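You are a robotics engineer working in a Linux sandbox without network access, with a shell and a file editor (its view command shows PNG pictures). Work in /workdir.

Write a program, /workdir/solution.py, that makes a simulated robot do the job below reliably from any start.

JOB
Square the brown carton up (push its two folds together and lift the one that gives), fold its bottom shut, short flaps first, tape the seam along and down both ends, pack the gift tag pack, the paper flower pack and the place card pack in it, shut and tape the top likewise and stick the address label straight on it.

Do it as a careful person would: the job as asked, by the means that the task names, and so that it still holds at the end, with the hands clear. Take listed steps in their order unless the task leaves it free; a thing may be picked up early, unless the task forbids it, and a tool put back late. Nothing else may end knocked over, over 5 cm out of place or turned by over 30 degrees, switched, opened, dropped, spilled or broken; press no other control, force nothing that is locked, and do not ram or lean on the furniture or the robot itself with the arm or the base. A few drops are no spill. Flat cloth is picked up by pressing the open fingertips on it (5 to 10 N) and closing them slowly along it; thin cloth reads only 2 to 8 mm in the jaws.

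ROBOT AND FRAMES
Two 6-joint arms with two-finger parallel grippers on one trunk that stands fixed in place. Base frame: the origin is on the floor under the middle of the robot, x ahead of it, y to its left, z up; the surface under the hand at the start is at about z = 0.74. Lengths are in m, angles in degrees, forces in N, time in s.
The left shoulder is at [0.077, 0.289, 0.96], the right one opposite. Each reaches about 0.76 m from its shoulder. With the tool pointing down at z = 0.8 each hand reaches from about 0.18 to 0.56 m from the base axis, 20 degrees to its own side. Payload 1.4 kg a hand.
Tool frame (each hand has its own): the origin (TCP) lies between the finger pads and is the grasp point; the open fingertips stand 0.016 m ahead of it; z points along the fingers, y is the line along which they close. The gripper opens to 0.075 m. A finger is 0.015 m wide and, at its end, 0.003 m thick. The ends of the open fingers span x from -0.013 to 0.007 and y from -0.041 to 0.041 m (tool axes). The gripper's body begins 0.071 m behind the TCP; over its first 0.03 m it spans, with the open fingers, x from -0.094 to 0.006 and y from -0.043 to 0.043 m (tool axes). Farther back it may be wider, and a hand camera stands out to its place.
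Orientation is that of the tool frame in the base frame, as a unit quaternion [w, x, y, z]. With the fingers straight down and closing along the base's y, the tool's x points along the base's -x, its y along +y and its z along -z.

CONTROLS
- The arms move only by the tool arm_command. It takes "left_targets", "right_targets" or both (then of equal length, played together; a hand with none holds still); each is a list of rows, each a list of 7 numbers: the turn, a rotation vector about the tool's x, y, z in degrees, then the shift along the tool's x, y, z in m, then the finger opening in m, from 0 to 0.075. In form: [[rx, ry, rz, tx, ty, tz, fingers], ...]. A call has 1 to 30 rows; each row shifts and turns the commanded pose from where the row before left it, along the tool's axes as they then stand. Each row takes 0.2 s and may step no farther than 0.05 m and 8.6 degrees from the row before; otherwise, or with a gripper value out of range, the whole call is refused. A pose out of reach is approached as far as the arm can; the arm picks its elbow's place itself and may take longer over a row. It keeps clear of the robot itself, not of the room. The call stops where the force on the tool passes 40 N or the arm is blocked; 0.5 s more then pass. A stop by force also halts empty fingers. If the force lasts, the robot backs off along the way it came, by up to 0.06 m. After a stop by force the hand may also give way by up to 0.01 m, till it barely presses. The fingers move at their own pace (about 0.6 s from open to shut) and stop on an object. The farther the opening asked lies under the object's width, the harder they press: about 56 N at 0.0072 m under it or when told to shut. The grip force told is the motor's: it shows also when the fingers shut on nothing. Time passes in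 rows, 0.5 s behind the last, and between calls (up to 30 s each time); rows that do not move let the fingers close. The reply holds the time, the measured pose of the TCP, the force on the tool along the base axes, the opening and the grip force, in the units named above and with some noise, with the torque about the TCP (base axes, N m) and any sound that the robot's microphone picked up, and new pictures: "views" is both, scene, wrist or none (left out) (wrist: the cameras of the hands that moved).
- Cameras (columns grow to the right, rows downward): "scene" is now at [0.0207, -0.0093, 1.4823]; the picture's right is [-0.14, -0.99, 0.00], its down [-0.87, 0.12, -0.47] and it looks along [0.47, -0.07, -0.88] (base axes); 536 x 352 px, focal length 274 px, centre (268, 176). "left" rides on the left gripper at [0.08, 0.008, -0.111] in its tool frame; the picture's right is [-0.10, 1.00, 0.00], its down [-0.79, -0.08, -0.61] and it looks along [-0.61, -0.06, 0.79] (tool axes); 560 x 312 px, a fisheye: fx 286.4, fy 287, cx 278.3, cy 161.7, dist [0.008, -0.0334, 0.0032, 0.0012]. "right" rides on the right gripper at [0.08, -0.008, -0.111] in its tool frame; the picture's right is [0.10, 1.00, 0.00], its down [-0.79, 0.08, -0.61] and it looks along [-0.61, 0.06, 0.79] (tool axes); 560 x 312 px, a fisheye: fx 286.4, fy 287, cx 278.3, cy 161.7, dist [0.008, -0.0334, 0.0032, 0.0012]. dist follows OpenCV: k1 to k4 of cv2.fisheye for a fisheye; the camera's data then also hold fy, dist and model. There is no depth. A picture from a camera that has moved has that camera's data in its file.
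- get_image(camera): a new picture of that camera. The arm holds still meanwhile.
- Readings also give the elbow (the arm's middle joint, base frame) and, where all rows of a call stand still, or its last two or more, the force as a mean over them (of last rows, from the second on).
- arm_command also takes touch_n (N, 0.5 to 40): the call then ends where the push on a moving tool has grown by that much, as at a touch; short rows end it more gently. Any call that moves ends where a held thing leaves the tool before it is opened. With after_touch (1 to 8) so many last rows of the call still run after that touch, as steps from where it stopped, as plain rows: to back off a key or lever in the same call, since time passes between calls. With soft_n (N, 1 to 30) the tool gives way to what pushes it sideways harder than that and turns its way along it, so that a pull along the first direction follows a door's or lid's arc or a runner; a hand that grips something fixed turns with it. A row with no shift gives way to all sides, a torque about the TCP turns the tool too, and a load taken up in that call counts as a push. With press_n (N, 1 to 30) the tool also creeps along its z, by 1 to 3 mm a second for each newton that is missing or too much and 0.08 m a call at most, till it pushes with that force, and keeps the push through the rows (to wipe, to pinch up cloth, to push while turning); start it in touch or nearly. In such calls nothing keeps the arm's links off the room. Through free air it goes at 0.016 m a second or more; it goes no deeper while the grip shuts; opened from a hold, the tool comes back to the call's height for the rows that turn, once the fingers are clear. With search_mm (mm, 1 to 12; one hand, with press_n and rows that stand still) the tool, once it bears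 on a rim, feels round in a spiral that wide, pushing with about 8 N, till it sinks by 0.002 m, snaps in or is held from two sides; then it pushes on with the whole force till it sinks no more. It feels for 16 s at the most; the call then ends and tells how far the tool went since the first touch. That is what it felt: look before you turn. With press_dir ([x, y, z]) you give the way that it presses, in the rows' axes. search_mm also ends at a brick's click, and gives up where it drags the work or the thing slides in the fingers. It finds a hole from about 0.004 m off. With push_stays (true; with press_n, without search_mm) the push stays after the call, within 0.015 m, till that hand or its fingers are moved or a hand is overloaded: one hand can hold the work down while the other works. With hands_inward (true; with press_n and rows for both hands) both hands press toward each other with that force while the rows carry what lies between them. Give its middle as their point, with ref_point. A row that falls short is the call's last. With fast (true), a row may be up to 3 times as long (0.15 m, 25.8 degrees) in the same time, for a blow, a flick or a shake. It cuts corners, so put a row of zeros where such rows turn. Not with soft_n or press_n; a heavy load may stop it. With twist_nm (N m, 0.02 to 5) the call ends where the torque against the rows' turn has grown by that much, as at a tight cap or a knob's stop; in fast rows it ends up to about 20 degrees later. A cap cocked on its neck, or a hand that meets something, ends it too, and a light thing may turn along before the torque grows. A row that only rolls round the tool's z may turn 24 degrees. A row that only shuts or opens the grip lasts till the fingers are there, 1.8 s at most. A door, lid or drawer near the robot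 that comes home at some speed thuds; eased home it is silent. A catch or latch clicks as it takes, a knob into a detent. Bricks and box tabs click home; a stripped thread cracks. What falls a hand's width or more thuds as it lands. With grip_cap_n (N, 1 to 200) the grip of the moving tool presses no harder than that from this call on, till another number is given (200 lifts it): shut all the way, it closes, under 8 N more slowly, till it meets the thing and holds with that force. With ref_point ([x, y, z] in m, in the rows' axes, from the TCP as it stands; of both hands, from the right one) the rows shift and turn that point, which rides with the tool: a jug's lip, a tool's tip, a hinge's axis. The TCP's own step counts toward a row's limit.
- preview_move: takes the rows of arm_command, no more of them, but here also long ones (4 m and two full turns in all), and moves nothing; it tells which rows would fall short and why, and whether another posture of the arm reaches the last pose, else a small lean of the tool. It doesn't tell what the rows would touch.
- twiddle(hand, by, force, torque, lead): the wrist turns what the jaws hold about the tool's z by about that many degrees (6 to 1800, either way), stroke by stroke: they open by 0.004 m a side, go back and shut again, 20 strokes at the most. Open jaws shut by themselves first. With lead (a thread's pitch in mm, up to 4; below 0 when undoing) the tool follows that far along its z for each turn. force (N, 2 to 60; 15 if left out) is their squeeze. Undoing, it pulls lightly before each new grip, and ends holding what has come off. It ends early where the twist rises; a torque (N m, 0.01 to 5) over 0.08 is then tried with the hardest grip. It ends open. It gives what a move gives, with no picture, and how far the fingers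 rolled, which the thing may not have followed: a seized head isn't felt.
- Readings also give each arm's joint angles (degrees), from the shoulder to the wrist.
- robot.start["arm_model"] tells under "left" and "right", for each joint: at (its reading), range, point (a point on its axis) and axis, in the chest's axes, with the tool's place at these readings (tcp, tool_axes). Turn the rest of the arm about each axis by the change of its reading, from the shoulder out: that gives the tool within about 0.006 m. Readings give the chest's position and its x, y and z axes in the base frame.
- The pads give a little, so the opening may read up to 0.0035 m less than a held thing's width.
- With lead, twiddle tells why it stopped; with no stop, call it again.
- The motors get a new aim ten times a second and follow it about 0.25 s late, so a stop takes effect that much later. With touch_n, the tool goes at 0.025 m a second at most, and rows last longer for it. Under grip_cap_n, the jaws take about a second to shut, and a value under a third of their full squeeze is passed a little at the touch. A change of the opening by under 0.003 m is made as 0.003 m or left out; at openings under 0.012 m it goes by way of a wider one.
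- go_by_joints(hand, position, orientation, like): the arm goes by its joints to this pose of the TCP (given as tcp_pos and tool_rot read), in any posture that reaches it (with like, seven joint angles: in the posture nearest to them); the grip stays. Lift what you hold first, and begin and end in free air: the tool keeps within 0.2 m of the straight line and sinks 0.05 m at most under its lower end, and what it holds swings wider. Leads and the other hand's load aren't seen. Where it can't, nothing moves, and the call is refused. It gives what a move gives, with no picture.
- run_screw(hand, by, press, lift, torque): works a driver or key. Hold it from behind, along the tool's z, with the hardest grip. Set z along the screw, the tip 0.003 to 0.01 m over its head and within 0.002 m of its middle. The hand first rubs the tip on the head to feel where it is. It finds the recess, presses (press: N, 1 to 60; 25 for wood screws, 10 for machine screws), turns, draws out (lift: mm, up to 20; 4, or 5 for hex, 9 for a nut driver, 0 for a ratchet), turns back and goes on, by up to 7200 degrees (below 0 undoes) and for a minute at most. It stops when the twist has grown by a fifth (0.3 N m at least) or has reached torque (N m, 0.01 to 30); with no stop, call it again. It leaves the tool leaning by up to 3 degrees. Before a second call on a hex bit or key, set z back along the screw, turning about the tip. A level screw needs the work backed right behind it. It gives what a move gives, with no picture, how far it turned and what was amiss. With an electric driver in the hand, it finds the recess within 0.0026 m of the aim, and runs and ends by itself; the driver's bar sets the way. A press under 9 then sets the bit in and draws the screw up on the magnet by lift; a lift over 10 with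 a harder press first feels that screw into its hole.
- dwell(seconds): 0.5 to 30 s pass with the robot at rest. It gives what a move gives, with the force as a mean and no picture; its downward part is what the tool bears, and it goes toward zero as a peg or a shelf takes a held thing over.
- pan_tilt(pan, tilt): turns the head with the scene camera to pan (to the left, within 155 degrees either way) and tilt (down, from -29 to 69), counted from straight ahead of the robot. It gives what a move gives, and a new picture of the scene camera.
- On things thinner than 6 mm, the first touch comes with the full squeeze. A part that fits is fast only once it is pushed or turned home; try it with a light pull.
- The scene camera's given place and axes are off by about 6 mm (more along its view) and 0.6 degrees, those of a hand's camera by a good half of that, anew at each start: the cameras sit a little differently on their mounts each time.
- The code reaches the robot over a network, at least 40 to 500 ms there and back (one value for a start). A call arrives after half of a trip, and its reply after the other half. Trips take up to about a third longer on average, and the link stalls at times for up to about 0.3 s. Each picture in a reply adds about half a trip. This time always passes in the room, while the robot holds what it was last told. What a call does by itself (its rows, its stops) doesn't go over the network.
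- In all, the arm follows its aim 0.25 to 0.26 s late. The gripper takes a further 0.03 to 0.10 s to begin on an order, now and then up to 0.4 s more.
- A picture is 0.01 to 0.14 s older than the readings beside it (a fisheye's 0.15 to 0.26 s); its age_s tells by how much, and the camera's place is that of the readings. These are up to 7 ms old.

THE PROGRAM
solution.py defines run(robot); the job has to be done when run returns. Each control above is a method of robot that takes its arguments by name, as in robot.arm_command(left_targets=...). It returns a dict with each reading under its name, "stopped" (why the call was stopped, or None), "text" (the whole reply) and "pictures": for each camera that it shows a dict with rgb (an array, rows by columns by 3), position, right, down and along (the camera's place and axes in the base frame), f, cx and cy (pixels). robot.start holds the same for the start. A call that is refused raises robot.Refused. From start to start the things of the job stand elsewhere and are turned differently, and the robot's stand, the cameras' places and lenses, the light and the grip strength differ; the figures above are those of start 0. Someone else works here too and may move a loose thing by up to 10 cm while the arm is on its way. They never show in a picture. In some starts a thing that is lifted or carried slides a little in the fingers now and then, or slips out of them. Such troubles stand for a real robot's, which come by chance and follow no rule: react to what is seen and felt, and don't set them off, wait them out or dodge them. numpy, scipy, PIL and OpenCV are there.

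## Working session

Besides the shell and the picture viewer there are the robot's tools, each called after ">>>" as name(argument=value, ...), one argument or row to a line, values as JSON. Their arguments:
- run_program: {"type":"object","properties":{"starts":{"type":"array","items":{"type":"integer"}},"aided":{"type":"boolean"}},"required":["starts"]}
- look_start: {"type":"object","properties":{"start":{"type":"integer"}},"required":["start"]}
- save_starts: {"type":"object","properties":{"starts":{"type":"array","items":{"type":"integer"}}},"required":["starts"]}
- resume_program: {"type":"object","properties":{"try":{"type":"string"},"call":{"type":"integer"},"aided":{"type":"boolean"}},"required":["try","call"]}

Start 0 reads:
t: 0.0
left_tcp_pos: [0.3183, 0.1015, 0.9571]
left_tool_rot: [0.001, 0.001, 1.0, -0.003]
left_ft_force: [-0.9, 0.0, -0.3]
left_ft_torque: [-0.03, 0.02, 0.02]
left_finger_gap: 0.075
left_gripper_force: 0.1
left_joint angles: [33.2, 19.6, 0.0, 86.7, 73.4, 89.8, 33.1]
left_elbow: [0.1511, 0.2399, 1.2089]
right_tcp_pos: [0.3445, -0.1933, 0.9567]
right_tool_rot: [0.003, -0.001, 1.0, 0.004]
right_ft_force: [-0.7, -0.5, -0.1]
right_ft_torque: [0.0, 0.0, -0.01]
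right_finger_gap: 0.075
right_gripper_force: 0.0
right_joint angles: [17.8, 15.9, 0.0, 91.6, 72.1, 89.7, 17.7]
right_elbow: [0.148, -0.2719, 1.2139]
chest position: [-0.0, -0.0001, 0.9599]
chest axes: [[1.0, 0.0, 0.0], [0.0, 1.0, 0.0], [0.0, 0.0, 1.0]]
head pan, tilt: [-7.9, 61.8]
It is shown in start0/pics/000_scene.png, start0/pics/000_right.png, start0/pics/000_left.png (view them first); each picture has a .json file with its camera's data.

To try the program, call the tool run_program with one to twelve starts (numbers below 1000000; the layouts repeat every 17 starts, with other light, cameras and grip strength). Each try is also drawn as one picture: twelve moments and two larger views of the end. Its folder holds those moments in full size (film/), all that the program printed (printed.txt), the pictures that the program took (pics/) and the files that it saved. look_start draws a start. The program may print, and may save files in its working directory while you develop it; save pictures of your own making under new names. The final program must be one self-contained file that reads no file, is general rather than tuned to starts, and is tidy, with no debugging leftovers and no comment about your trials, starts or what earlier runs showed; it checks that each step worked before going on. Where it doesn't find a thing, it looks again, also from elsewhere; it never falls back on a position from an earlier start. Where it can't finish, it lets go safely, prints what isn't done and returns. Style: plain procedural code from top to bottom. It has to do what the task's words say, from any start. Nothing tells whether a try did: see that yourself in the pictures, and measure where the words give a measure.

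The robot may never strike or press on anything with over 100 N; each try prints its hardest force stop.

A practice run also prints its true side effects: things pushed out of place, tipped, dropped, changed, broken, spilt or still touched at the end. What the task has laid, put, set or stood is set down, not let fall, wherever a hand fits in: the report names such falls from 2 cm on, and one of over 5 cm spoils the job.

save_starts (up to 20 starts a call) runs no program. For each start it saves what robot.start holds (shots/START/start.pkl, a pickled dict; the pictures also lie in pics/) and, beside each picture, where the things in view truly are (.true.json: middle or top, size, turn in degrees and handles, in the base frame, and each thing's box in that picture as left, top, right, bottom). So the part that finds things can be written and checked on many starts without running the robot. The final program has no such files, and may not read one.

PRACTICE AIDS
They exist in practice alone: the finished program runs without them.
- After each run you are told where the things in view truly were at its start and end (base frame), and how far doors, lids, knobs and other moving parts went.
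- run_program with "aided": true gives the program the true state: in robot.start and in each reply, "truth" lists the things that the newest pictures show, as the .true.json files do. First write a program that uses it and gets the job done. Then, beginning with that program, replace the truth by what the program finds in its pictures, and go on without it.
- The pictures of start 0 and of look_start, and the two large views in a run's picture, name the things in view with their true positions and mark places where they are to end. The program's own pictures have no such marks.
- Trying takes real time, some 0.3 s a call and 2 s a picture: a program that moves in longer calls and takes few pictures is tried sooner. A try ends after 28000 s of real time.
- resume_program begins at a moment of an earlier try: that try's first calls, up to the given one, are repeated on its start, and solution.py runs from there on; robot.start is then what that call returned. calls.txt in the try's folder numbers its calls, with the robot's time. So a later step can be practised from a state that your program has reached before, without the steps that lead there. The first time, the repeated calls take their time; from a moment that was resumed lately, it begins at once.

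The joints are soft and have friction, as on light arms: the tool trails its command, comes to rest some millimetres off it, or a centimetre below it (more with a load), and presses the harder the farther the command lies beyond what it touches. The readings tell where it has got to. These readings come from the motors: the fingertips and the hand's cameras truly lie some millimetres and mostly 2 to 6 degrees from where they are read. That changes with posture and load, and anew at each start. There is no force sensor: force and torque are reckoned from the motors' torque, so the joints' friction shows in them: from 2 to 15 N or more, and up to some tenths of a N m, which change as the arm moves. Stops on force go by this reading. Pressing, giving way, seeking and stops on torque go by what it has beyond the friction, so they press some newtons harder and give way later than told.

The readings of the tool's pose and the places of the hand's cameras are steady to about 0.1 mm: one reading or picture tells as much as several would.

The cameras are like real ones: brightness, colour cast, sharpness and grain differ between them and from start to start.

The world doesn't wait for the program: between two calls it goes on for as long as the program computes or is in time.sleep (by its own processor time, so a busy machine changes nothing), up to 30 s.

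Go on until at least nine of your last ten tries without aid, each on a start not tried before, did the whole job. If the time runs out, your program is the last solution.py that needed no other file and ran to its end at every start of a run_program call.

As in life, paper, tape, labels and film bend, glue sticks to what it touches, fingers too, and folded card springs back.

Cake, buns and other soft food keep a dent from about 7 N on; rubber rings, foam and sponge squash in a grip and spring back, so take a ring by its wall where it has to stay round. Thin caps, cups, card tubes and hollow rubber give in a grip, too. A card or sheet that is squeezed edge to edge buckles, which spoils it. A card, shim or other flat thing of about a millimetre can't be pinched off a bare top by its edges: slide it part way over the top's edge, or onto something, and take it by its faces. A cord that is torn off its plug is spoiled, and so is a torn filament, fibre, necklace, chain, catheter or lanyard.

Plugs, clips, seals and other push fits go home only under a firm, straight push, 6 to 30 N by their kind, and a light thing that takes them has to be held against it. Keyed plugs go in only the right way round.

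```bash
cd /workdir; ls -laR . | head -50; cat start0/pics/*.json; nproc; free -g; python3 -V
```

```text
.:
total 16
drwxr-xr-x  4 agent agent 4096 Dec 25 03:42 .
drwxr-xr-x 22 root  root  4096 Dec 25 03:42 ..
drwxr-xr-x  2 agent agent 4096 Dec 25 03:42 pics
drwxr-xr-x  3 agent agent 4096 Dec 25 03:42 start0

./pics:
total 8
drwxr-xr-x 2 agent agent 4096 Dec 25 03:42 .
drwxr-xr-x 4 agent agent 4096 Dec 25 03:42 ..

./start0:
total 12
drwxr-xr-x 3 agent agent 4096 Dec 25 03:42 .
drwxr-xr-x 4 agent agent 4096 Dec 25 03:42 ..
drwxr-xr-x 2 agent agent 4096 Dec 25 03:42 pics

./start0/pics:
total 840
drwxr-xr-x 2 agent agent   4096 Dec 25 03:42 .
drwxr-xr-x 3 agent agent   4096 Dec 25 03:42 ..
-rw-r--r-- 1 agent agent    272 Jan  1  1970 000_left.json
-rw-r--r-- 1 agent agent 292623 Jan  1  1970 000_left.png
-rw-r--r-- 1 agent agent    274 Jan  1  1970 000_right.json
-rw-r--r-- 1 agent agent 242900 Jan  1  1970 000_right.png
-rw-r--r-- 1 agent agent    200 Jan  1  1970 000_scene.json
-rw-r--r-- 1 agent agent 295412 Jan  1  1970 000_scene.png
{"position": [0.2372, 0.1092, 1.0677], "right": [0.0982, 0.9951, -0.0043], "down": [0.7864, -0.075, 0.6131], "along": [0.6098, -0.0635, -0.79], "f": 286.4, "cx": 278.3, "cy": 161.7, "fy": 287.0, "dist": [0.008, -0.0334, 0.0032, 0.0012], "model": "fisheye", "age_s": 0.172}{"position": [0.2639, -0.2015, 1.0656], "right": [-0.1013, 0.9949, 0.0066], "down": [0.7846, 0.0759, 0.6153], "along": [0.6116, 0.0675, -0.7883], "f": 286.4, "cx": 278.3, "cy": 161.7, "fy": 287.0, "dist": [0.008, -0.0334, 0.0032, 0.0012], "model": "fisheye", "age_s": 0.177}{"position": [0.0207, -0.0093, 1.4823], "right": [-0.1379, -0.9904, 0.0], "down": [-0.8728, 0.1215, -0.4727], "along": [0.4682, -0.0652, -0.8812], "f": 273.6, "cx": 268.0, "cy": 176.0, "age_s": 0.033}2
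               total        used        free      shared  buff/cache   available
Mem:               3           0           3           0           0           3
Swap:              0           0           0
Python 3.13.15
```

View /workdir/start0/pics/000_scene.png

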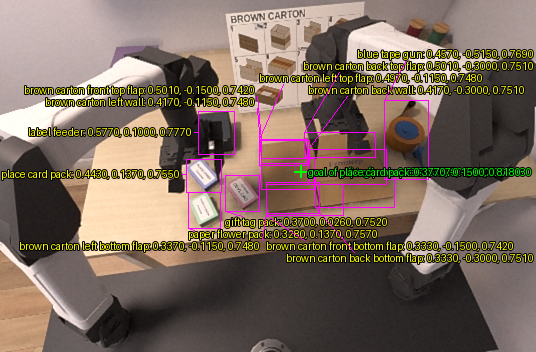

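View /workdir/start0/pics/000_left.png

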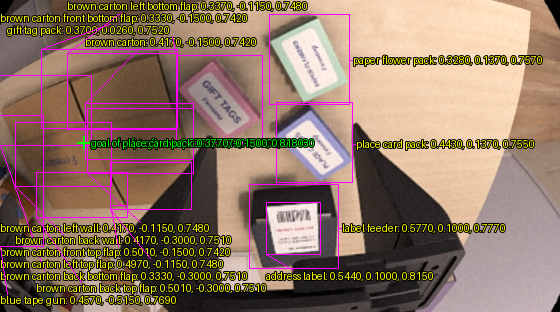

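View /workdir/start0/pics/000_right.png

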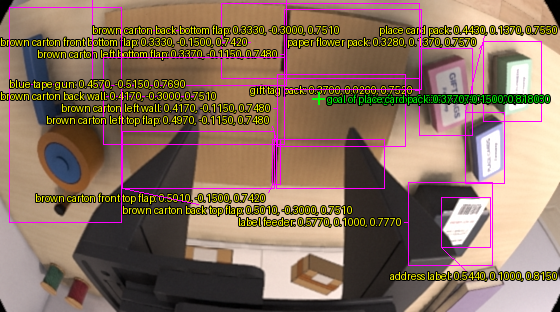

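>>> save_starts(
  starts=[0,1,2,3,4,5,6,7,8,9,10,11,12,13,14,15,16],
)

```text
shots/0: start.pkl, pics/000_scene.true.json, pics/000_right.true.json, pics/000_left.true.json
shots/1: start.pkl, pics/000_scene.true.json, pics/000_right.true.json, pics/000_left.true.json
shots/2: start.pkl, pics/000_scene.true.json, pics/000_right.true.json, pics/000_left.true.json
shots/3: start.pkl, pics/000_scene.true.json, pics/000_right.true.json, pics/000_left.true.json
shots/4: start.pkl, pics/000_scene.true.json, pics/000_right.true.json, pics/000_left.true.json
shots/5: start.pkl, pics/000_scene.true.json, pics/000_right.true.json, pics/000_left.true.json
shots/6: start.pkl, pics/000_scene.true.json, pics/000_right.true.json, pics/000_left.true.json
shots/7: start.pkl, pics/000_scene.true.json, pics/000_right.true.json, pics/000_left.true.json
shots/8: start.pkl, pics/000_scene.true.json, pics/000_right.true.json, pics/000_left.true.json
shots/9: start.pkl, pics/000_scene.true.json, pics/000_right.true.json, pics/000_left.true.json
shots/10: start.pkl, pics/000_scene.true.json, pics/000_right.true.json, pics/000_left.true.json
shots/11: start.pkl, pics/000_scene.true.json, pics/000_right.true.json, pics/000_left.true.json
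shots/12: start.pkl, pics/000_scene.true.json, pics/000_right.true.json, pics/000_left.true.json
shots/13: start.pkl, pics/000_scene.true.json, pics/000_right.true.json, pics/000_left.true.json
shots/14: start.pkl, pics/000_scene.true.json, pics/000_right.true.json, pics/000_left.true.json
shots/15: start.pkl, pics/000_scene.true.json, pics/000_right.true.json, pics/000_left.true.json
shots/16: start.pkl, pics/000_scene.true.json, pics/000_right.true.json, pics/000_left.true.json
```

```bash
cd /workdir; ls shots/0 shots/0/pics; cat shots/0/pics/000_scene.true.json; echo; python3 -c "
import pickle
d=pickle.load(open('shots/0/start.pkl','rb'))
for k,v in d.items():
    if k=='pictures':
        for c,p in v.items(): print(c,{a:(b if a!='rgb' else b.shape) for a,b in p.items()})
    else: print(k,':',v)
"; pip list 2>/dev/null
```

```text
shots/0:
pics
start.pkl

shots/0/pics:
000_left.json
000_left.png
000_left.true.json
000_right.json
000_right.png
000_right.true.json
000_scene.json
000_scene.png
000_scene.true.json
{"time_s": 0.0, "things": [{"name": "brown carton", "centre": [0.417, -0.15, 0.742], "size": [0.22, 0.091, 0.004], "yaw": -90.0, "tilt": 0, "foot_top_z": [0.74, 0.743]}, {"name": "gift tag pack", "centre": [0.37, 0.026, 0.752], "size": [0.092, 0.056, 0.024], "yaw": 28.0, "tilt": 0, "foot_top_z": [0.74, 0.764], "box": [225, 175, 259, 211]}, {"name": "brown carton inside", "top": [0.377, -0.15, 0.818], "size": [0.208, 0.138], "yaw": -90.0}, {"name": "paper flower pack", "centre": [0.328, 0.137, 0.757], "size": [0.08, 0.056, 0.034], "yaw": -158.0, "tilt": 0, "foot_top_z": [0.74, 0.774], "box": [188, 192, 220, 228]}, {"name": "place card pack", "centre": [0.443, 0.137, 0.755], "size": [0.096, 0.054, 0.03], "yaw": -147.0, "tilt": 0, "foot_top_z": [0.74, 0.77],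 "box": [186, 159, 221, 192]}, {"name": "address label", "centre": [0.544, 0.1, 0.815], "size": [0.064, 0.1, 0.0], "yaw": -90.0, "tilt": 0, "foot_top_z": [0.814, 0.816]}, {"name": "brown carton front bottom flap", "centre": [0.333, -0.15, 0.742], "handles": [[0.303, -0.114, 0.742]], "moves": "turns", "axis": [0.0, 1.0, 0.0], "pivot": [0.371, -0.15, 0.742], "now": 0.0, "shut_open": [90.0, 0.0], "box": [266, 184, 343, 215]}, {"name": "brown carton left bottom flap", "centre": [0.337, -0.115, 0.748], "handles": [[0.307, -0.139, 0.749]], "moves": "turns", "axis": [0.0, -1.0, 0.03], "pivot": [0.375, -0.115, 0.748], "now": 0.0, "shut_open": [90.0, 0.0], "box": [266, 182, 319, 213]}, {"name": "brown carton back bottom flap", "centre": [0.333, -0.3, 0.751], "handles": [[0.303, -0.336, 0.751]], "moves": "turns", "axis": [0.0, -1.0, 0.0], "pivot": [0.371, -0.3, 0.751], "now": 0.0, "shut_open": [90.0, 0.0], "box": [315, 174, 394, 207]}, {"name": "brown carton left wall", "centre": [0.417, -0.115, 0.748], "moves": "turns", "axis": [-1.0, 0.0, 0.0], "pivot": [0.417, -0.19, 0.749], "now": 2.0, "shut_open": [90.0, 0.0], "box": [261, 158, 314, 189]}, {"name": "brown carton back wall", "centre": [0.417, -0.3, 0.751], "moves": "turns", "axis": [-1.0, 0.0, 0.0], "pivot": [0.417, -0.41, 0.749], "now": 178.0, "shut_open": [90.0, 0.0], "box": [308, 149, 386, 184]}, {"name": "brown carton front top flap", "centre": [0.501, -0.15, 0.742], "handles": [[0.531, -0.15, 0.742]], "moves": "turns", "axis": [0.0, -1.0, 0.0], "pivot": [0.463, -0.15, 0.742], "now": 0.0, "shut_open": [90.0, 0.0], "box": [261, 140, 309, 163]}, {"name": "brown carton left top flap", "centre": [0.497, -0.115, 0.748], "handles": [[0.527, -0.115, 0.748]], "moves": "turns", "axis": [0.0, 1.0, -0.03], "pivot": [0.459, -0.115, 0.748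], "now": 0.0, "shut_open": [90.0, 0.0], "box": [259, 139, 307, 165]}, {"name": "brown carton back top flap", "centre": [0.501, -0.3, 0.751], "handles": [[0.531, -0.3, 0.751]], "moves": "turns", "axis": [0.0, 1.0, 0.0], "pivot": [0.463, -0.3, 0.751], "now": 0.0, "shut_open": [90.0, 0.0], "box": [304, 132, 375, 157]}, {"name": "label feeder", "centre": [0.577, 0.1, 0.777], "size": [0.12, 0.118, 0.075], "yaw": -90.0, "tilt": 0, "foot_top_z": [0.74, 0.815], "box": [198, 111, 234, 154]}, {"name": "blue tape gun", "centre": [0.457, -0.515, 0.769], "size": [0.307, 0.125, 0.058], "yaw": 0.0, "tilt": 0, "foot_top_z": [0.74, 0.798], "handles": [[0.363, -0.532, 0.769]], "box": [384, 100, 428, 179]}]}
stopped : None
text : t: 0.0
left_tcp_pos: [0.3183, 0.1015, 0.9571]
left_tool_rot: [0.001, 0.001, 1.0, -0.003]
left_ft_force: [-0.9, 0.0, -0.3]
left_ft_torque: [-0.03, 0.02, 0.02]
left_finger_gap: 0.075
left_gripper_force: 0.1
left_joint angles: [33.2, 19.6, 0.0, 86.7, 73.4, 89.8, 33.1]
left_elbow: [0.1511, 0.2399, 1.2089]
right_tcp_pos: [0.3445, -0.1933, 0.9567]
right_tool_rot: [0.003, -0.001, 1.0, 0.004]
right_ft_force: [-0.7, -0.5, -0.1]
right_ft_torque: [0.0, 0.0, -0.01]
right_finger_gap: 0.075
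right_gripper_force: 0.0
right_joint angles: [17.8, 15.9, 0.0, 91.6, 72.1, 89.7, 17.7]
right_elbow: [0.148, -0.2719, 1.2139]
chest position: [-0.0, -0.0001, 0.9599]
chest axes: [[1.0, 0.0, 0.0], [0.0, 1.0, 0.0], [0.0, 0.0, 1.0]]
head pan, tilt: [-7.9, 61.8]
t : 0.0
left_tcp_pos : [0.3183, 0.1015, 0.9571]
left_tool_rot : [0.001, 0.001, 1.0, -0.003]
left_ft_force : [-0.9, 0.0, -0.3]
left_ft_torque : [-0.03, 0.02, 0.02]
left_finger_gap : 0.075
left_gripper_force : 0.1
left_joint angles : [33.2, 19.6, 0.0, 86.7, 73.4, 89.8, 33.1]
left_elbow : [0.1511, 0.2399, 1.2089]
right_tcp_pos : [0.3445, -0.1933, 0.9567]
right_tool_rot : [0.003, -0.001, 1.0, 0.004]
right_ft_force : [-0.7, -0.5, -0.1]
right_ft_torque : [0.0, 0.0, -0.01]
right_finger_gap : 0.075
right_gripper_force : 0.0
right_joint angles : [17.8, 15.9, 0.0, 91.6, 72.1, 89.7, 17.7]
right_elbow : [0.148, -0.2719, 1.2139]
chest position : [-0.0, -0.0001, 0.9599]
chest axes : [[1.0, 0.0, 0.0], [0.0, 1.0, 0.0], [0.0, 0.0, 1.0]]
head pan, tilt : [-7.9, 61.8]
scene {'position': array([ 0.0207, -0.0093,  1.4823]), 'right': array([-0.1379, -0.9904,  0.    ]), 'down': array([-0.8728,  0.1215, -0.4727]), 'along': array([ 0.4682, -0.0652, -0.8812]), 'f': 273.6, 'cx': 268.0, 'cy': 176.0, 'age_s': 0.033, 'rgb': (352, 536, 3)}
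right {'position': array([ 0.2639, -0.2015,  1.0656]), 'right': array([-0.1013,  0.9949,  0.0066]), 'down': array([0.7846, 0.0759, 0.6153]), 'along': array([ 0.6116,  0.0675, -0.7883]), 'f': 286.4, 'cx': 278.3, 'cy': 161.7, 'fy': 287.0, 'dist': array([ 0.008 , -0.0334,  0.0032,  0.0012]), 'model': 'fisheye', 'age_s': 0.177, 'rgb': (312, 560, 3)}
left {'position': array([0.2372, 0.1092, 1.0677]), 'right': array([ 0.0982,  0.9951, -0.0043]), 'down': array([ 0.7864, -0.075 ,  0.6131]), 'along': array([ 0.6098, -0.0635, -0.79  ]), 'f': 286.4, 'cx': 278.3, 'cy': 161.7, 'fy': 287.0, 'dist': array([ 0.008 , -0.0334,  0.0032,  0.0012]), 'model': 'fisheye', 'age_s': 0.172, 'rgb': (312, 560, 3)}
arm_model : {'left': {'at': [33.22, 19.65, 0.0, 86.71, 73.41, 89.81, 33.1], 'range': [[-148.0, 173.0], [-88.0, 118.0], [0.0, 0.0], [2.0, 175.0], [-88.0, 88.0], [2.0, 178.0], [-118.0, 118.0]], 'point': [[0.06, 0.3, -0.0409], [0.0767, 0.289, 0.0], [0.0767, 0.289, 0.0], [0.151, 0.2404, 0.2486], [0.3618, 0.1024, 0.2372], [0.3951, 0.0806, 0.1634], [0.3621, 0.1021, 0.1279]], 'axis': [[0.0, 0.0, -1.0], [0.5478, 0.8366, 0.0], [0.0, 0.0, 0.0], [0.5478, 0.8366, 0.0], [0.5478, 0.8366, 0.0], [0.8366, -0.5478, 0.0041], [-0.0017, 0.005, 1.0]], 'slides': [False, False, False, False, False, False, False], 'tcp': [0.3183, 0.1015, -0.0032], 'tool_axes': [[-1.0, 0.002, -0.0017], [0.0021, 1.0, -0.0049], [0.0017, -0.005, -1.0]]}, 'right': {'at': [17.85, 15.93, 0.0, 91.63, 72.09, 89.71, 17.7], 'range': [[-148.0, 173.0], [-88.0, 118.0], [0.0, 0.0], [2.0, 175.0], [-88.0, 88.0], [2.0, 178.0], [-118.0, 118.0]], 'point': [[0.06, -0.3, -0.0409], [0.079, -0.2938, 0.0], [0.079, -0.2938, 0.0], [0.148, -0.2716, 0.2539], [0.3876, -0.1945, 0.2372], [0.4256, -0.1823, 0.1634], [0.3882, -0.1941, 0.1279]], 'axis': [[0.0, 0.0,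 1.0], [-0.3065, 0.9519, 0.0], [0.0, 0.0, 0.0], [-0.3065, 0.9519, 0.0], [-0.3065, 0.9519, 0.0], [-0.9518, -0.3065, -0.0063], [0.0044, 0.0068, -1.0]], 'slides': [False, False, False, False, False, False, False], 'tcp': [0.3447, -0.1934, -0.0033], 'tool_axes': [[-1.0, -0.0026, -0.0044], [-0.0026, 1.0, 0.0068], [0.0044, 0.0068, -1.0]]}}
```

```bash
cd /workdir; python3 -c "
import pickle, json, numpy as np, cv2
from PIL import Image
for s in range(17):
    t=json.load(open(f'shots/{s}/pics/000_scene.true.json'))
    d=pickle.load(open(f'shots/{s}/start.pkl','rb'))
    print('---',s, d['left_tcp_pos'], d['right_tcp_pos'], d['head pan, tilt'], d['pictures']['scene']['position'], d['pictures']['scene']['f'])
    for th in t['things']:
        if 'size' in th: print('  ',th['name'],th.get('centre',th.get('top')),th['size'],th['yaw'], th.get('handles',''))
ims=[pickle.load(open(f'shots/{s}/start.pkl','rb'))['pictures']['scene']['rgb'] for s in range(17)]
ims.append(ims[0]*0)
rows=[np.hstack(ims[i*3:i*3+3]) for i in range(6)]
Image.fromarray(np.vstack(rows[:3])).save('pics/m1.png')
Image.fromarray(np.vstack(rows[3:])).save('pics/m2.png')
Image.fromarray(ims[0]).resize((536*3,352*3),Image.LANCZOS).save('pics/s0.png')
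"; python3 -c "import numpy, scipy, cv2, PIL; print(numpy.__version__, scipy.__version__, cv2.__version__, PIL.__version__)"; python3 -c "import mujoco"; python3 -c "import matplotlib"; which gcc g++ cc
```

```text
--- 0 [0.3183, 0.1015, 0.9571] [0.3445, -0.1933, 0.9567] [-7.9, 61.8] [ 0.0207 -0.0093  1.4823] 273.6
   brown carton [0.417, -0.15, 0.742] [0.22, 0.091, 0.004] -90.0 
   gift tag pack [0.37, 0.026, 0.752] [0.092, 0.056, 0.024] 28.0 
   brown carton inside [0.377, -0.15, 0.818] [0.208, 0.138] -90.0 
   paper flower pack [0.328, 0.137, 0.757] [0.08, 0.056, 0.034] -158.0 
   place card pack [0.443, 0.137, 0.755] [0.096, 0.054, 0.03] -147.0 
   address label [0.544, 0.1, 0.815] [0.064, 0.1, 0.0] -90.0 
   label feeder [0.577, 0.1, 0.777] [0.12, 0.118, 0.075] -90.0 
   blue tape gun [0.457, -0.515, 0.769] [0.307, 0.125, 0.058] 0.0 [[0.363, -0.532, 0.769]]
--- 1 [0.3146, 0.2358, 0.9573] [0.2683, -0.0512, 0.9563] [10.4, 59.1] [0.0235 0.0128 1.4856] 244.7
   brown carton [0.417, -0.05, 0.742] [0.22, 0.091, 0.004] -90.0 
   gift tag pack [0.326, 0.119, 0.752] [0.092, 0.056, 0.024] 93.0 
   brown carton inside [0.377, -0.05, 0.818] [0.208, 0.138] -90.0 
   paper flower pack [0.307, 0.288, 0.757] [0.08, 0.056, 0.034] 103.0 
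   place card pack [0.431, 0.183, 0.755] [0.096, 0.054, 0.03] -134.0 
   address label [0.544, 0.2, 0.815] [0.064, 0.1, 0.0] -90.0 
   label feeder [0.577, 0.2, 0.777] [0.12, 0.118, 0.075] -90.0 
--- 2 [0.3161, 0.1076, 0.9567] [0.2821, -0.1782, 1.0051] [-6.6, 63.2] [ 0.0191 -0.0075  1.4808] 204.6
   brown carton [0.396, -0.132, 0.742] [0.22, 0.091, 0.004] -94.0 
   gift tag pack [0.262, 0.032, 0.752] [0.092, 0.056, 0.024] 57.0 
   brown carton inside [0.357, -0.129, 0.818] [0.208, 0.138] -94.0 
   paper flower pack [0.288, 0.159, 0.757] [0.08, 0.056, 0.034] -113.0 
   place card pack [0.409, 0.145, 0.755] [0.096, 0.054, 0.03] 158.0 
   address label [0.524, 0.096, 0.815] [0.064, 0.1, 0.0] -92.0 
   label feeder [0.557, 0.095, 0.777] [0.12, 0.118, 0.075] -92.0 
   blue tape gun [0.397, -0.48, 0.769] [0.307, 0.125, 0.058] 3.0 [[0.305, -0.503, 0.769]]
--- 3 [0.2866, 0.4212, 0.956] [0.3181, -0.234, 1.019] [-4.8, 60.5] [ 0.0228 -0.0058  1.4839] 206.5
   brown carton [0.323, -0.203, 0.742] [0.22, 0.091, 0.004] -59.0 
   gift tag pack [0.259, 0.058, 0.752] [0.092, 0.056, 0.024] -83.0 
   brown carton inside [0.289, -0.223, 0.818] [0.208, 0.138] -59.0 
   paper flower pack [0.283, 0.206, 0.757] [0.08, 0.056, 0.034] 104.0 
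   place card pack [0.387, 0.127, 0.755] [0.096, 0.054, 0.03] -81.0 
   address label [0.498, 0.131, 0.815] [0.064, 0.1, 0.0] -94.0 
   label feeder [0.531, 0.129, 0.777] [0.12, 0.118, 0.075] -94.0 
   blue tape gun [0.49, -0.538, 0.769] [0.307, 0.125, 0.058] 11.0 [[0.402, -0.573, 0.769]]
--- 4 [0.3248, 0.08, 0.9566] [0.3497, -0.1832, 0.9566] [-7.6, 61.1] [ 0.0216 -0.009   1.4831] 258.3
   brown carton [0.441, -0.18, 0.742] [0.22, 0.091, 0.004] -88.0 
   gift tag pack [0.337, 0.038, 0.752] [0.092, 0.056, 0.024] -52.0 
   brown carton inside [0.401, -0.181, 0.818] [0.208, 0.138] -88.0 
   paper flower pack [0.337, 0.193, 0.757] [0.08, 0.056, 0.034] 14.0 
   place card pack [0.457, 0.089, 0.755] [0.096, 0.054, 0.03] -79.0 
   address label [0.563, 0.113, 0.815] [0.064, 0.1, 0.0] -97.0 
   label feeder [0.596, 0.109, 0.777] [0.12, 0.118, 0.075] -97.0 
   blue tape gun [0.491, -0.518, 0.769] [0.307, 0.125, 0.058] -2.0 [[0.397, -0.532, 0.769]]
--- 5 [0.3072, 0.1315, 0.9564] [0.3455, -0.1908, 0.9567] [-5.6, 58.0] [ 0.0256 -0.007   1.4869] 205.9
   gift tag pack [0.342, 0.095, 0.752] [0.092, 0.056, 0.024] 160.0 
   brown carton inside [0.417, -0.123, 0.818] [0.208, 0.138] -90.0 
   paper flower pack [0.344, 0.216, 0.757] [0.08, 0.056, 0.034] -131.0 
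   place card pack [0.457, 0.116, 0.755] [0.096, 0.054, 0.03] 68.0 
   address label [0.575, 0.132, 0.815] [0.064, 0.1, 0.0] -57.0 
   label feeder [0.603, 0.15, 0.777] [0.12, 0.118, 0.075] -57.0 
   blue tape gun [0.439, -0.541, 0.769] [0.307, 0.125, 0.058] -2.0 [[0.345, -0.555, 0.769]]
   carton leaflet [0.778, -0.216, 0.873] [0.42, 0.193, 0.265] -89.0 
--- 6 [0.2885, 0.4173, 0.9527] [0.3013, -0.2552, 0.9567] [-7.8, 60.2] [ 0.0227 -0.0094  1.4842] 222.9
   brown carton [0.433, -0.206, 0.742] [0.22, 0.091, 0.004] -85.0 
   gift tag pack [0.306, -0.029, 0.752] [0.092, 0.056, 0.024] -80.0 
   brown carton inside [0.394, -0.209, 0.818] [0.208, 0.138] -85.0 
   paper flower pack [0.355, 0.135, 0.757] [0.08, 0.056, 0.034] 76.0 
   place card pack [0.464, 0.098, 0.755] [0.096, 0.054, 0.03] 61.0 
   address label [0.577, 0.051, 0.815] [0.064, 0.1, 0.0] -83.0 
   blue tape gun [0.504, -0.569, 0.769] [0.307, 0.125, 0.058] 4.0 [[0.412, -0.592, 0.769]]
--- 7 [0.2848, 0.4247, 0.979] [0.3286, -0.2181, 0.9919] [-1.0, 59.7] [ 2.3900e-02 -1.2000e-03  1.4848e+00] 273.3
   brown carton [0.471, -0.185, 0.742] [0.22, 0.091, 0.004] -90.0 
   gift tag pack [0.335, -0.015, 0.752] [0.092, 0.056, 0.024] 26.0 
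   brown carton inside [0.432, -0.185, 0.818] [0.208, 0.138] -90.0 
   paper flower pack [0.336, 0.154, 0.757] [0.08, 0.056, 0.034] -107.0 
   place card pack [0.436, 0.04, 0.755] [0.096, 0.054, 0.03] 97.0 
   address label [0.563, 0.067, 0.815] [0.064, 0.1, 0.0] -79.0 
--- 8 [0.3155, 0.109, 0.9811] [0.2763, -0.1886, 1.025] [-7.1, 62.7] [ 0.0197 -0.0081  1.4812] 205.2
   brown carton [0.303, -0.14, 0.742] [0.22, 0.091, 0.004] -86.0 
   gift tag pack [0.221, 0.04, 0.752] [0.092, 0.056, 0.024] -95.0 
   brown carton inside [0.263, -0.142, 0.818] [0.208, 0.138] -86.0 
   paper flower pack [0.212, 0.163, 0.757] [0.08, 0.056, 0.034] -102.0 
   place card pack [0.328, 0.085, 0.755] [0.096, 0.054, 0.03] 113.0 
   address label [0.483, 0.095, 0.815] [0.064, 0.1, 0.0] -79.0 
   label feeder [0.516, 0.102, 0.777] [0.12, 0.118, 0.075] -79.0 
   blue tape gun [0.364, -0.493, 0.769] [0.307, 0.125, 0.058] -4.0 [[0.27, -0.503, 0.769]]
--- 9 [0.2839, 0.4275, 1.0006] [0.3344, -0.2089, 0.9883] [2.1, 58.5] [0.0253 0.0027 1.4864] 269.0
   brown carton [0.499, -0.193, 0.742] [0.22, 0.091, 0.004] -118.0 
   gift tag pack [0.366, -0.004, 0.752] [0.092, 0.056, 0.024] -171.0 
   brown carton inside [0.464, -0.175, 0.818] [0.208, 0.138] -118.0 
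   paper flower pack [0.404, 0.136, 0.757] [0.08, 0.056, 0.034] -117.0 
   place card pack [0.512, 0.03, 0.755] [0.096, 0.054, 0.03] -94.0 
   address label [0.621, 0.046, 0.815] [0.064, 0.1, 0.0] -59.0 
--- 10 [0.2983, 0.3967, 0.955] [0.285, -0.273, 0.9891] [-2.2, 55.3] [ 0.0291 -0.0029  1.4905] 214.0
   brown carton [0.458, -0.274, 0.742] [0.22, 0.091, 0.004] -79.0 
   gift tag pack [0.345, -0.056, 0.752] [0.092, 0.056, 0.024] -29.0 
   brown carton inside [0.419, -0.282, 0.818] [0.208, 0.138] -79.0 
   paper flower pack [0.305, 0.096, 0.757] [0.08, 0.056, 0.034] 27.0 
   place card pack [0.433, 0.087, 0.755] [0.096, 0.054, 0.03] -105.0 
   address label [0.572, 0.095, 0.815] [0.064, 0.1, 0.0] -84.0 
--- 11 [0.2804, 0.4331, 1.0025] [0.2947, -0.1565, 0.9926] [2.6, 57.4] [0.0266 0.0034 1.4877] 238.1
   brown carton [0.519, -0.173, 0.742] [0.22, 0.091, 0.004] -92.0 
   gift tag pack [0.36, 0.012, 0.752] [0.092, 0.056, 0.024] 104.0 
   brown carton inside [0.479, -0.172, 0.818] [0.208, 0.138] -92.0 
   paper flower pack [0.409, 0.168, 0.757] [0.08, 0.056, 0.034] 100.0 
   place card pack [0.488, 0.033, 0.755] [0.096, 0.054, 0.03] 106.0 
   address label [0.619, 0.055, 0.815] [0.064, 0.1, 0.0] -93.0 
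--- 12 [0.293, 0.4103, 0.9548] [0.3087, -0.2468, 0.9844] [-13.8, 53.3] [ 0.03   -0.0186  1.4919] 246.6
   brown carton [0.435, -0.229, 0.742] [0.22, 0.091, 0.004] -81.0 
   gift tag pack [0.375, -0.003, 0.752] [0.092, 0.056, 0.024] -114.0 
   brown carton inside [0.396, -0.235, 0.818] [0.208, 0.138] -81.0 
   paper flower pack [0.361, 0.122, 0.757] [0.08, 0.056, 0.034] -82.0 
   place card pack [0.498, 0.031, 0.755] [0.096, 0.054, 0.03] 55.0 
   address label [0.627, 0.054, 0.815] [0.064, 0.1, 0.0] -67.0 
   blue tape gun [0.494, -0.563, 0.769] [0.307, 0.125, 0.058] 7.0 [[0.403, -0.593, 0.769]]
--- 13 [0.3702, 0.1976, 0.9568] [0.3138, -0.1149, 0.9569] [14.4, 56.0] [0.026  0.0185 1.4895] 233.5
   brown carton [0.512, -0.057, 0.742] [0.22, 0.091, 0.004] -77.0 
   gift tag pack [0.389, 0.114, 0.752] [0.092, 0.056, 0.024] -101.0 
   brown carton inside [0.473, -0.066, 0.818] [0.208, 0.138] -77.0 
   paper flower pack [0.394, 0.259, 0.757] [0.08, 0.056, 0.034] 97.0 
   place card pack [0.504, 0.213, 0.755] [0.096, 0.054, 0.03] 158.0 
   address label [0.648, 0.209, 0.815] [0.064, 0.1, 0.0] -107.0 
   label feeder [0.679, 0.2, 0.777] [0.12, 0.118, 0.075] -107.0 
   blue tape gun [0.511, -0.389, 0.769] [0.307, 0.125, 0.058] 7.0 [[0.421, -0.418, 0.769]]
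--- 14 [0.2855, 0.4199, 0.9539] [0.2877, -0.1689, 1.0257] [1.5, 60.1] [0.0234 0.0018 1.4844] 221.0
   brown carton [0.453, -0.186, 0.742] [0.22, 0.091, 0.004] -78.0 
   gift tag pack [0.315, -0.049, 0.752] [0.092, 0.056, 0.024] -176.0 
   brown carton inside [0.414, -0.194, 0.818] [0.208, 0.138] -78.0 
   paper flower pack [0.328, 0.126, 0.757] [0.08, 0.056, 0.034] -53.0 
   place card pack [0.436, 0.097, 0.755] [0.096, 0.054, 0.03] -104.0 
   address label [0.532, 0.058, 0.815] [0.064, 0.1, 0.0] -79.0 
   label feeder [0.564, 0.064, 0.777] [0.12, 0.118, 0.075] -79.0 
--- 15 [0.2906, 0.1631, 1.0149] [0.3242, -0.0806, 0.9568] [3.6, 66.3] [0.0154 0.0039 1.4773] 269.4
   brown carton [0.317, -0.05, 0.742] [0.22, 0.091, 0.004] -90.0 
   gift tag pack [0.215, 0.121, 0.752] [0.092, 0.056, 0.024] 43.0 
   brown carton inside [0.277, -0.05, 0.818] [0.208, 0.138] -90.0 
   paper flower pack [0.201, 0.261, 0.757] [0.08, 0.056, 0.034] -1.0 
   place card pack [0.339, 0.147, 0.755] [0.096, 0.054, 0.03] 9.0 
   address label [0.444, 0.2, 0.815] [0.064, 0.1, 0.0] -90.0 
   label feeder [0.477, 0.2, 0.777] [0.12, 0.118, 0.075] -90.0 
   carton leaflet [0.677, -0.1, 0.873] [0.42, 0.193, 0.265] -90.0 
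--- 16 [0.3111, 0.121, 0.9568] [0.3111, -0.1206, 0.9569] [7.1, 59.4] [0.0237 0.0087 1.4852] 248.8
   brown carton [0.419, -0.159, 0.742] [0.22, 0.091, 0.004] -101.0 
   gift tag pack [0.339, 0.075, 0.752] [0.092, 0.056, 0.024] -80.0 
   brown carton inside [0.38, -0.151, 0.818] [0.208, 0.138] -101.0 
   paper flower pack [0.324, 0.237, 0.757] [0.08, 0.056, 0.034] -119.0 
   place card pack [0.435, 0.138, 0.755] [0.096, 0.054, 0.03] -91.0 
   address label [0.515, 0.15, 0.815] [0.064, 0.1, 0.0] -78.0 
   label feeder [0.548, 0.157, 0.777] [0.12, 0.118, 0.075] -78.0 
2.3.5 1.16.1 4.12.0 12.3.0Traceback (most recent call last):
  File "<string>", line 1, in <module>
    import matplotlib
ModuleNotFoundError: No module named 'matplotlib'
which: no gcc in (/usr/local/sbin:/usr/local/bin:/usr/sbin:/usr/bin:/sbin:/bin)
which: no g++ in (/usr/local/sbin:/usr/local/bin:/usr/sbin:/usr/bin:/sbin:/bin)
which: no cc in (/usr/local/sbin:/usr/local/bin:/usr/sbin:/usr/bin:/sbin:/bin)
```

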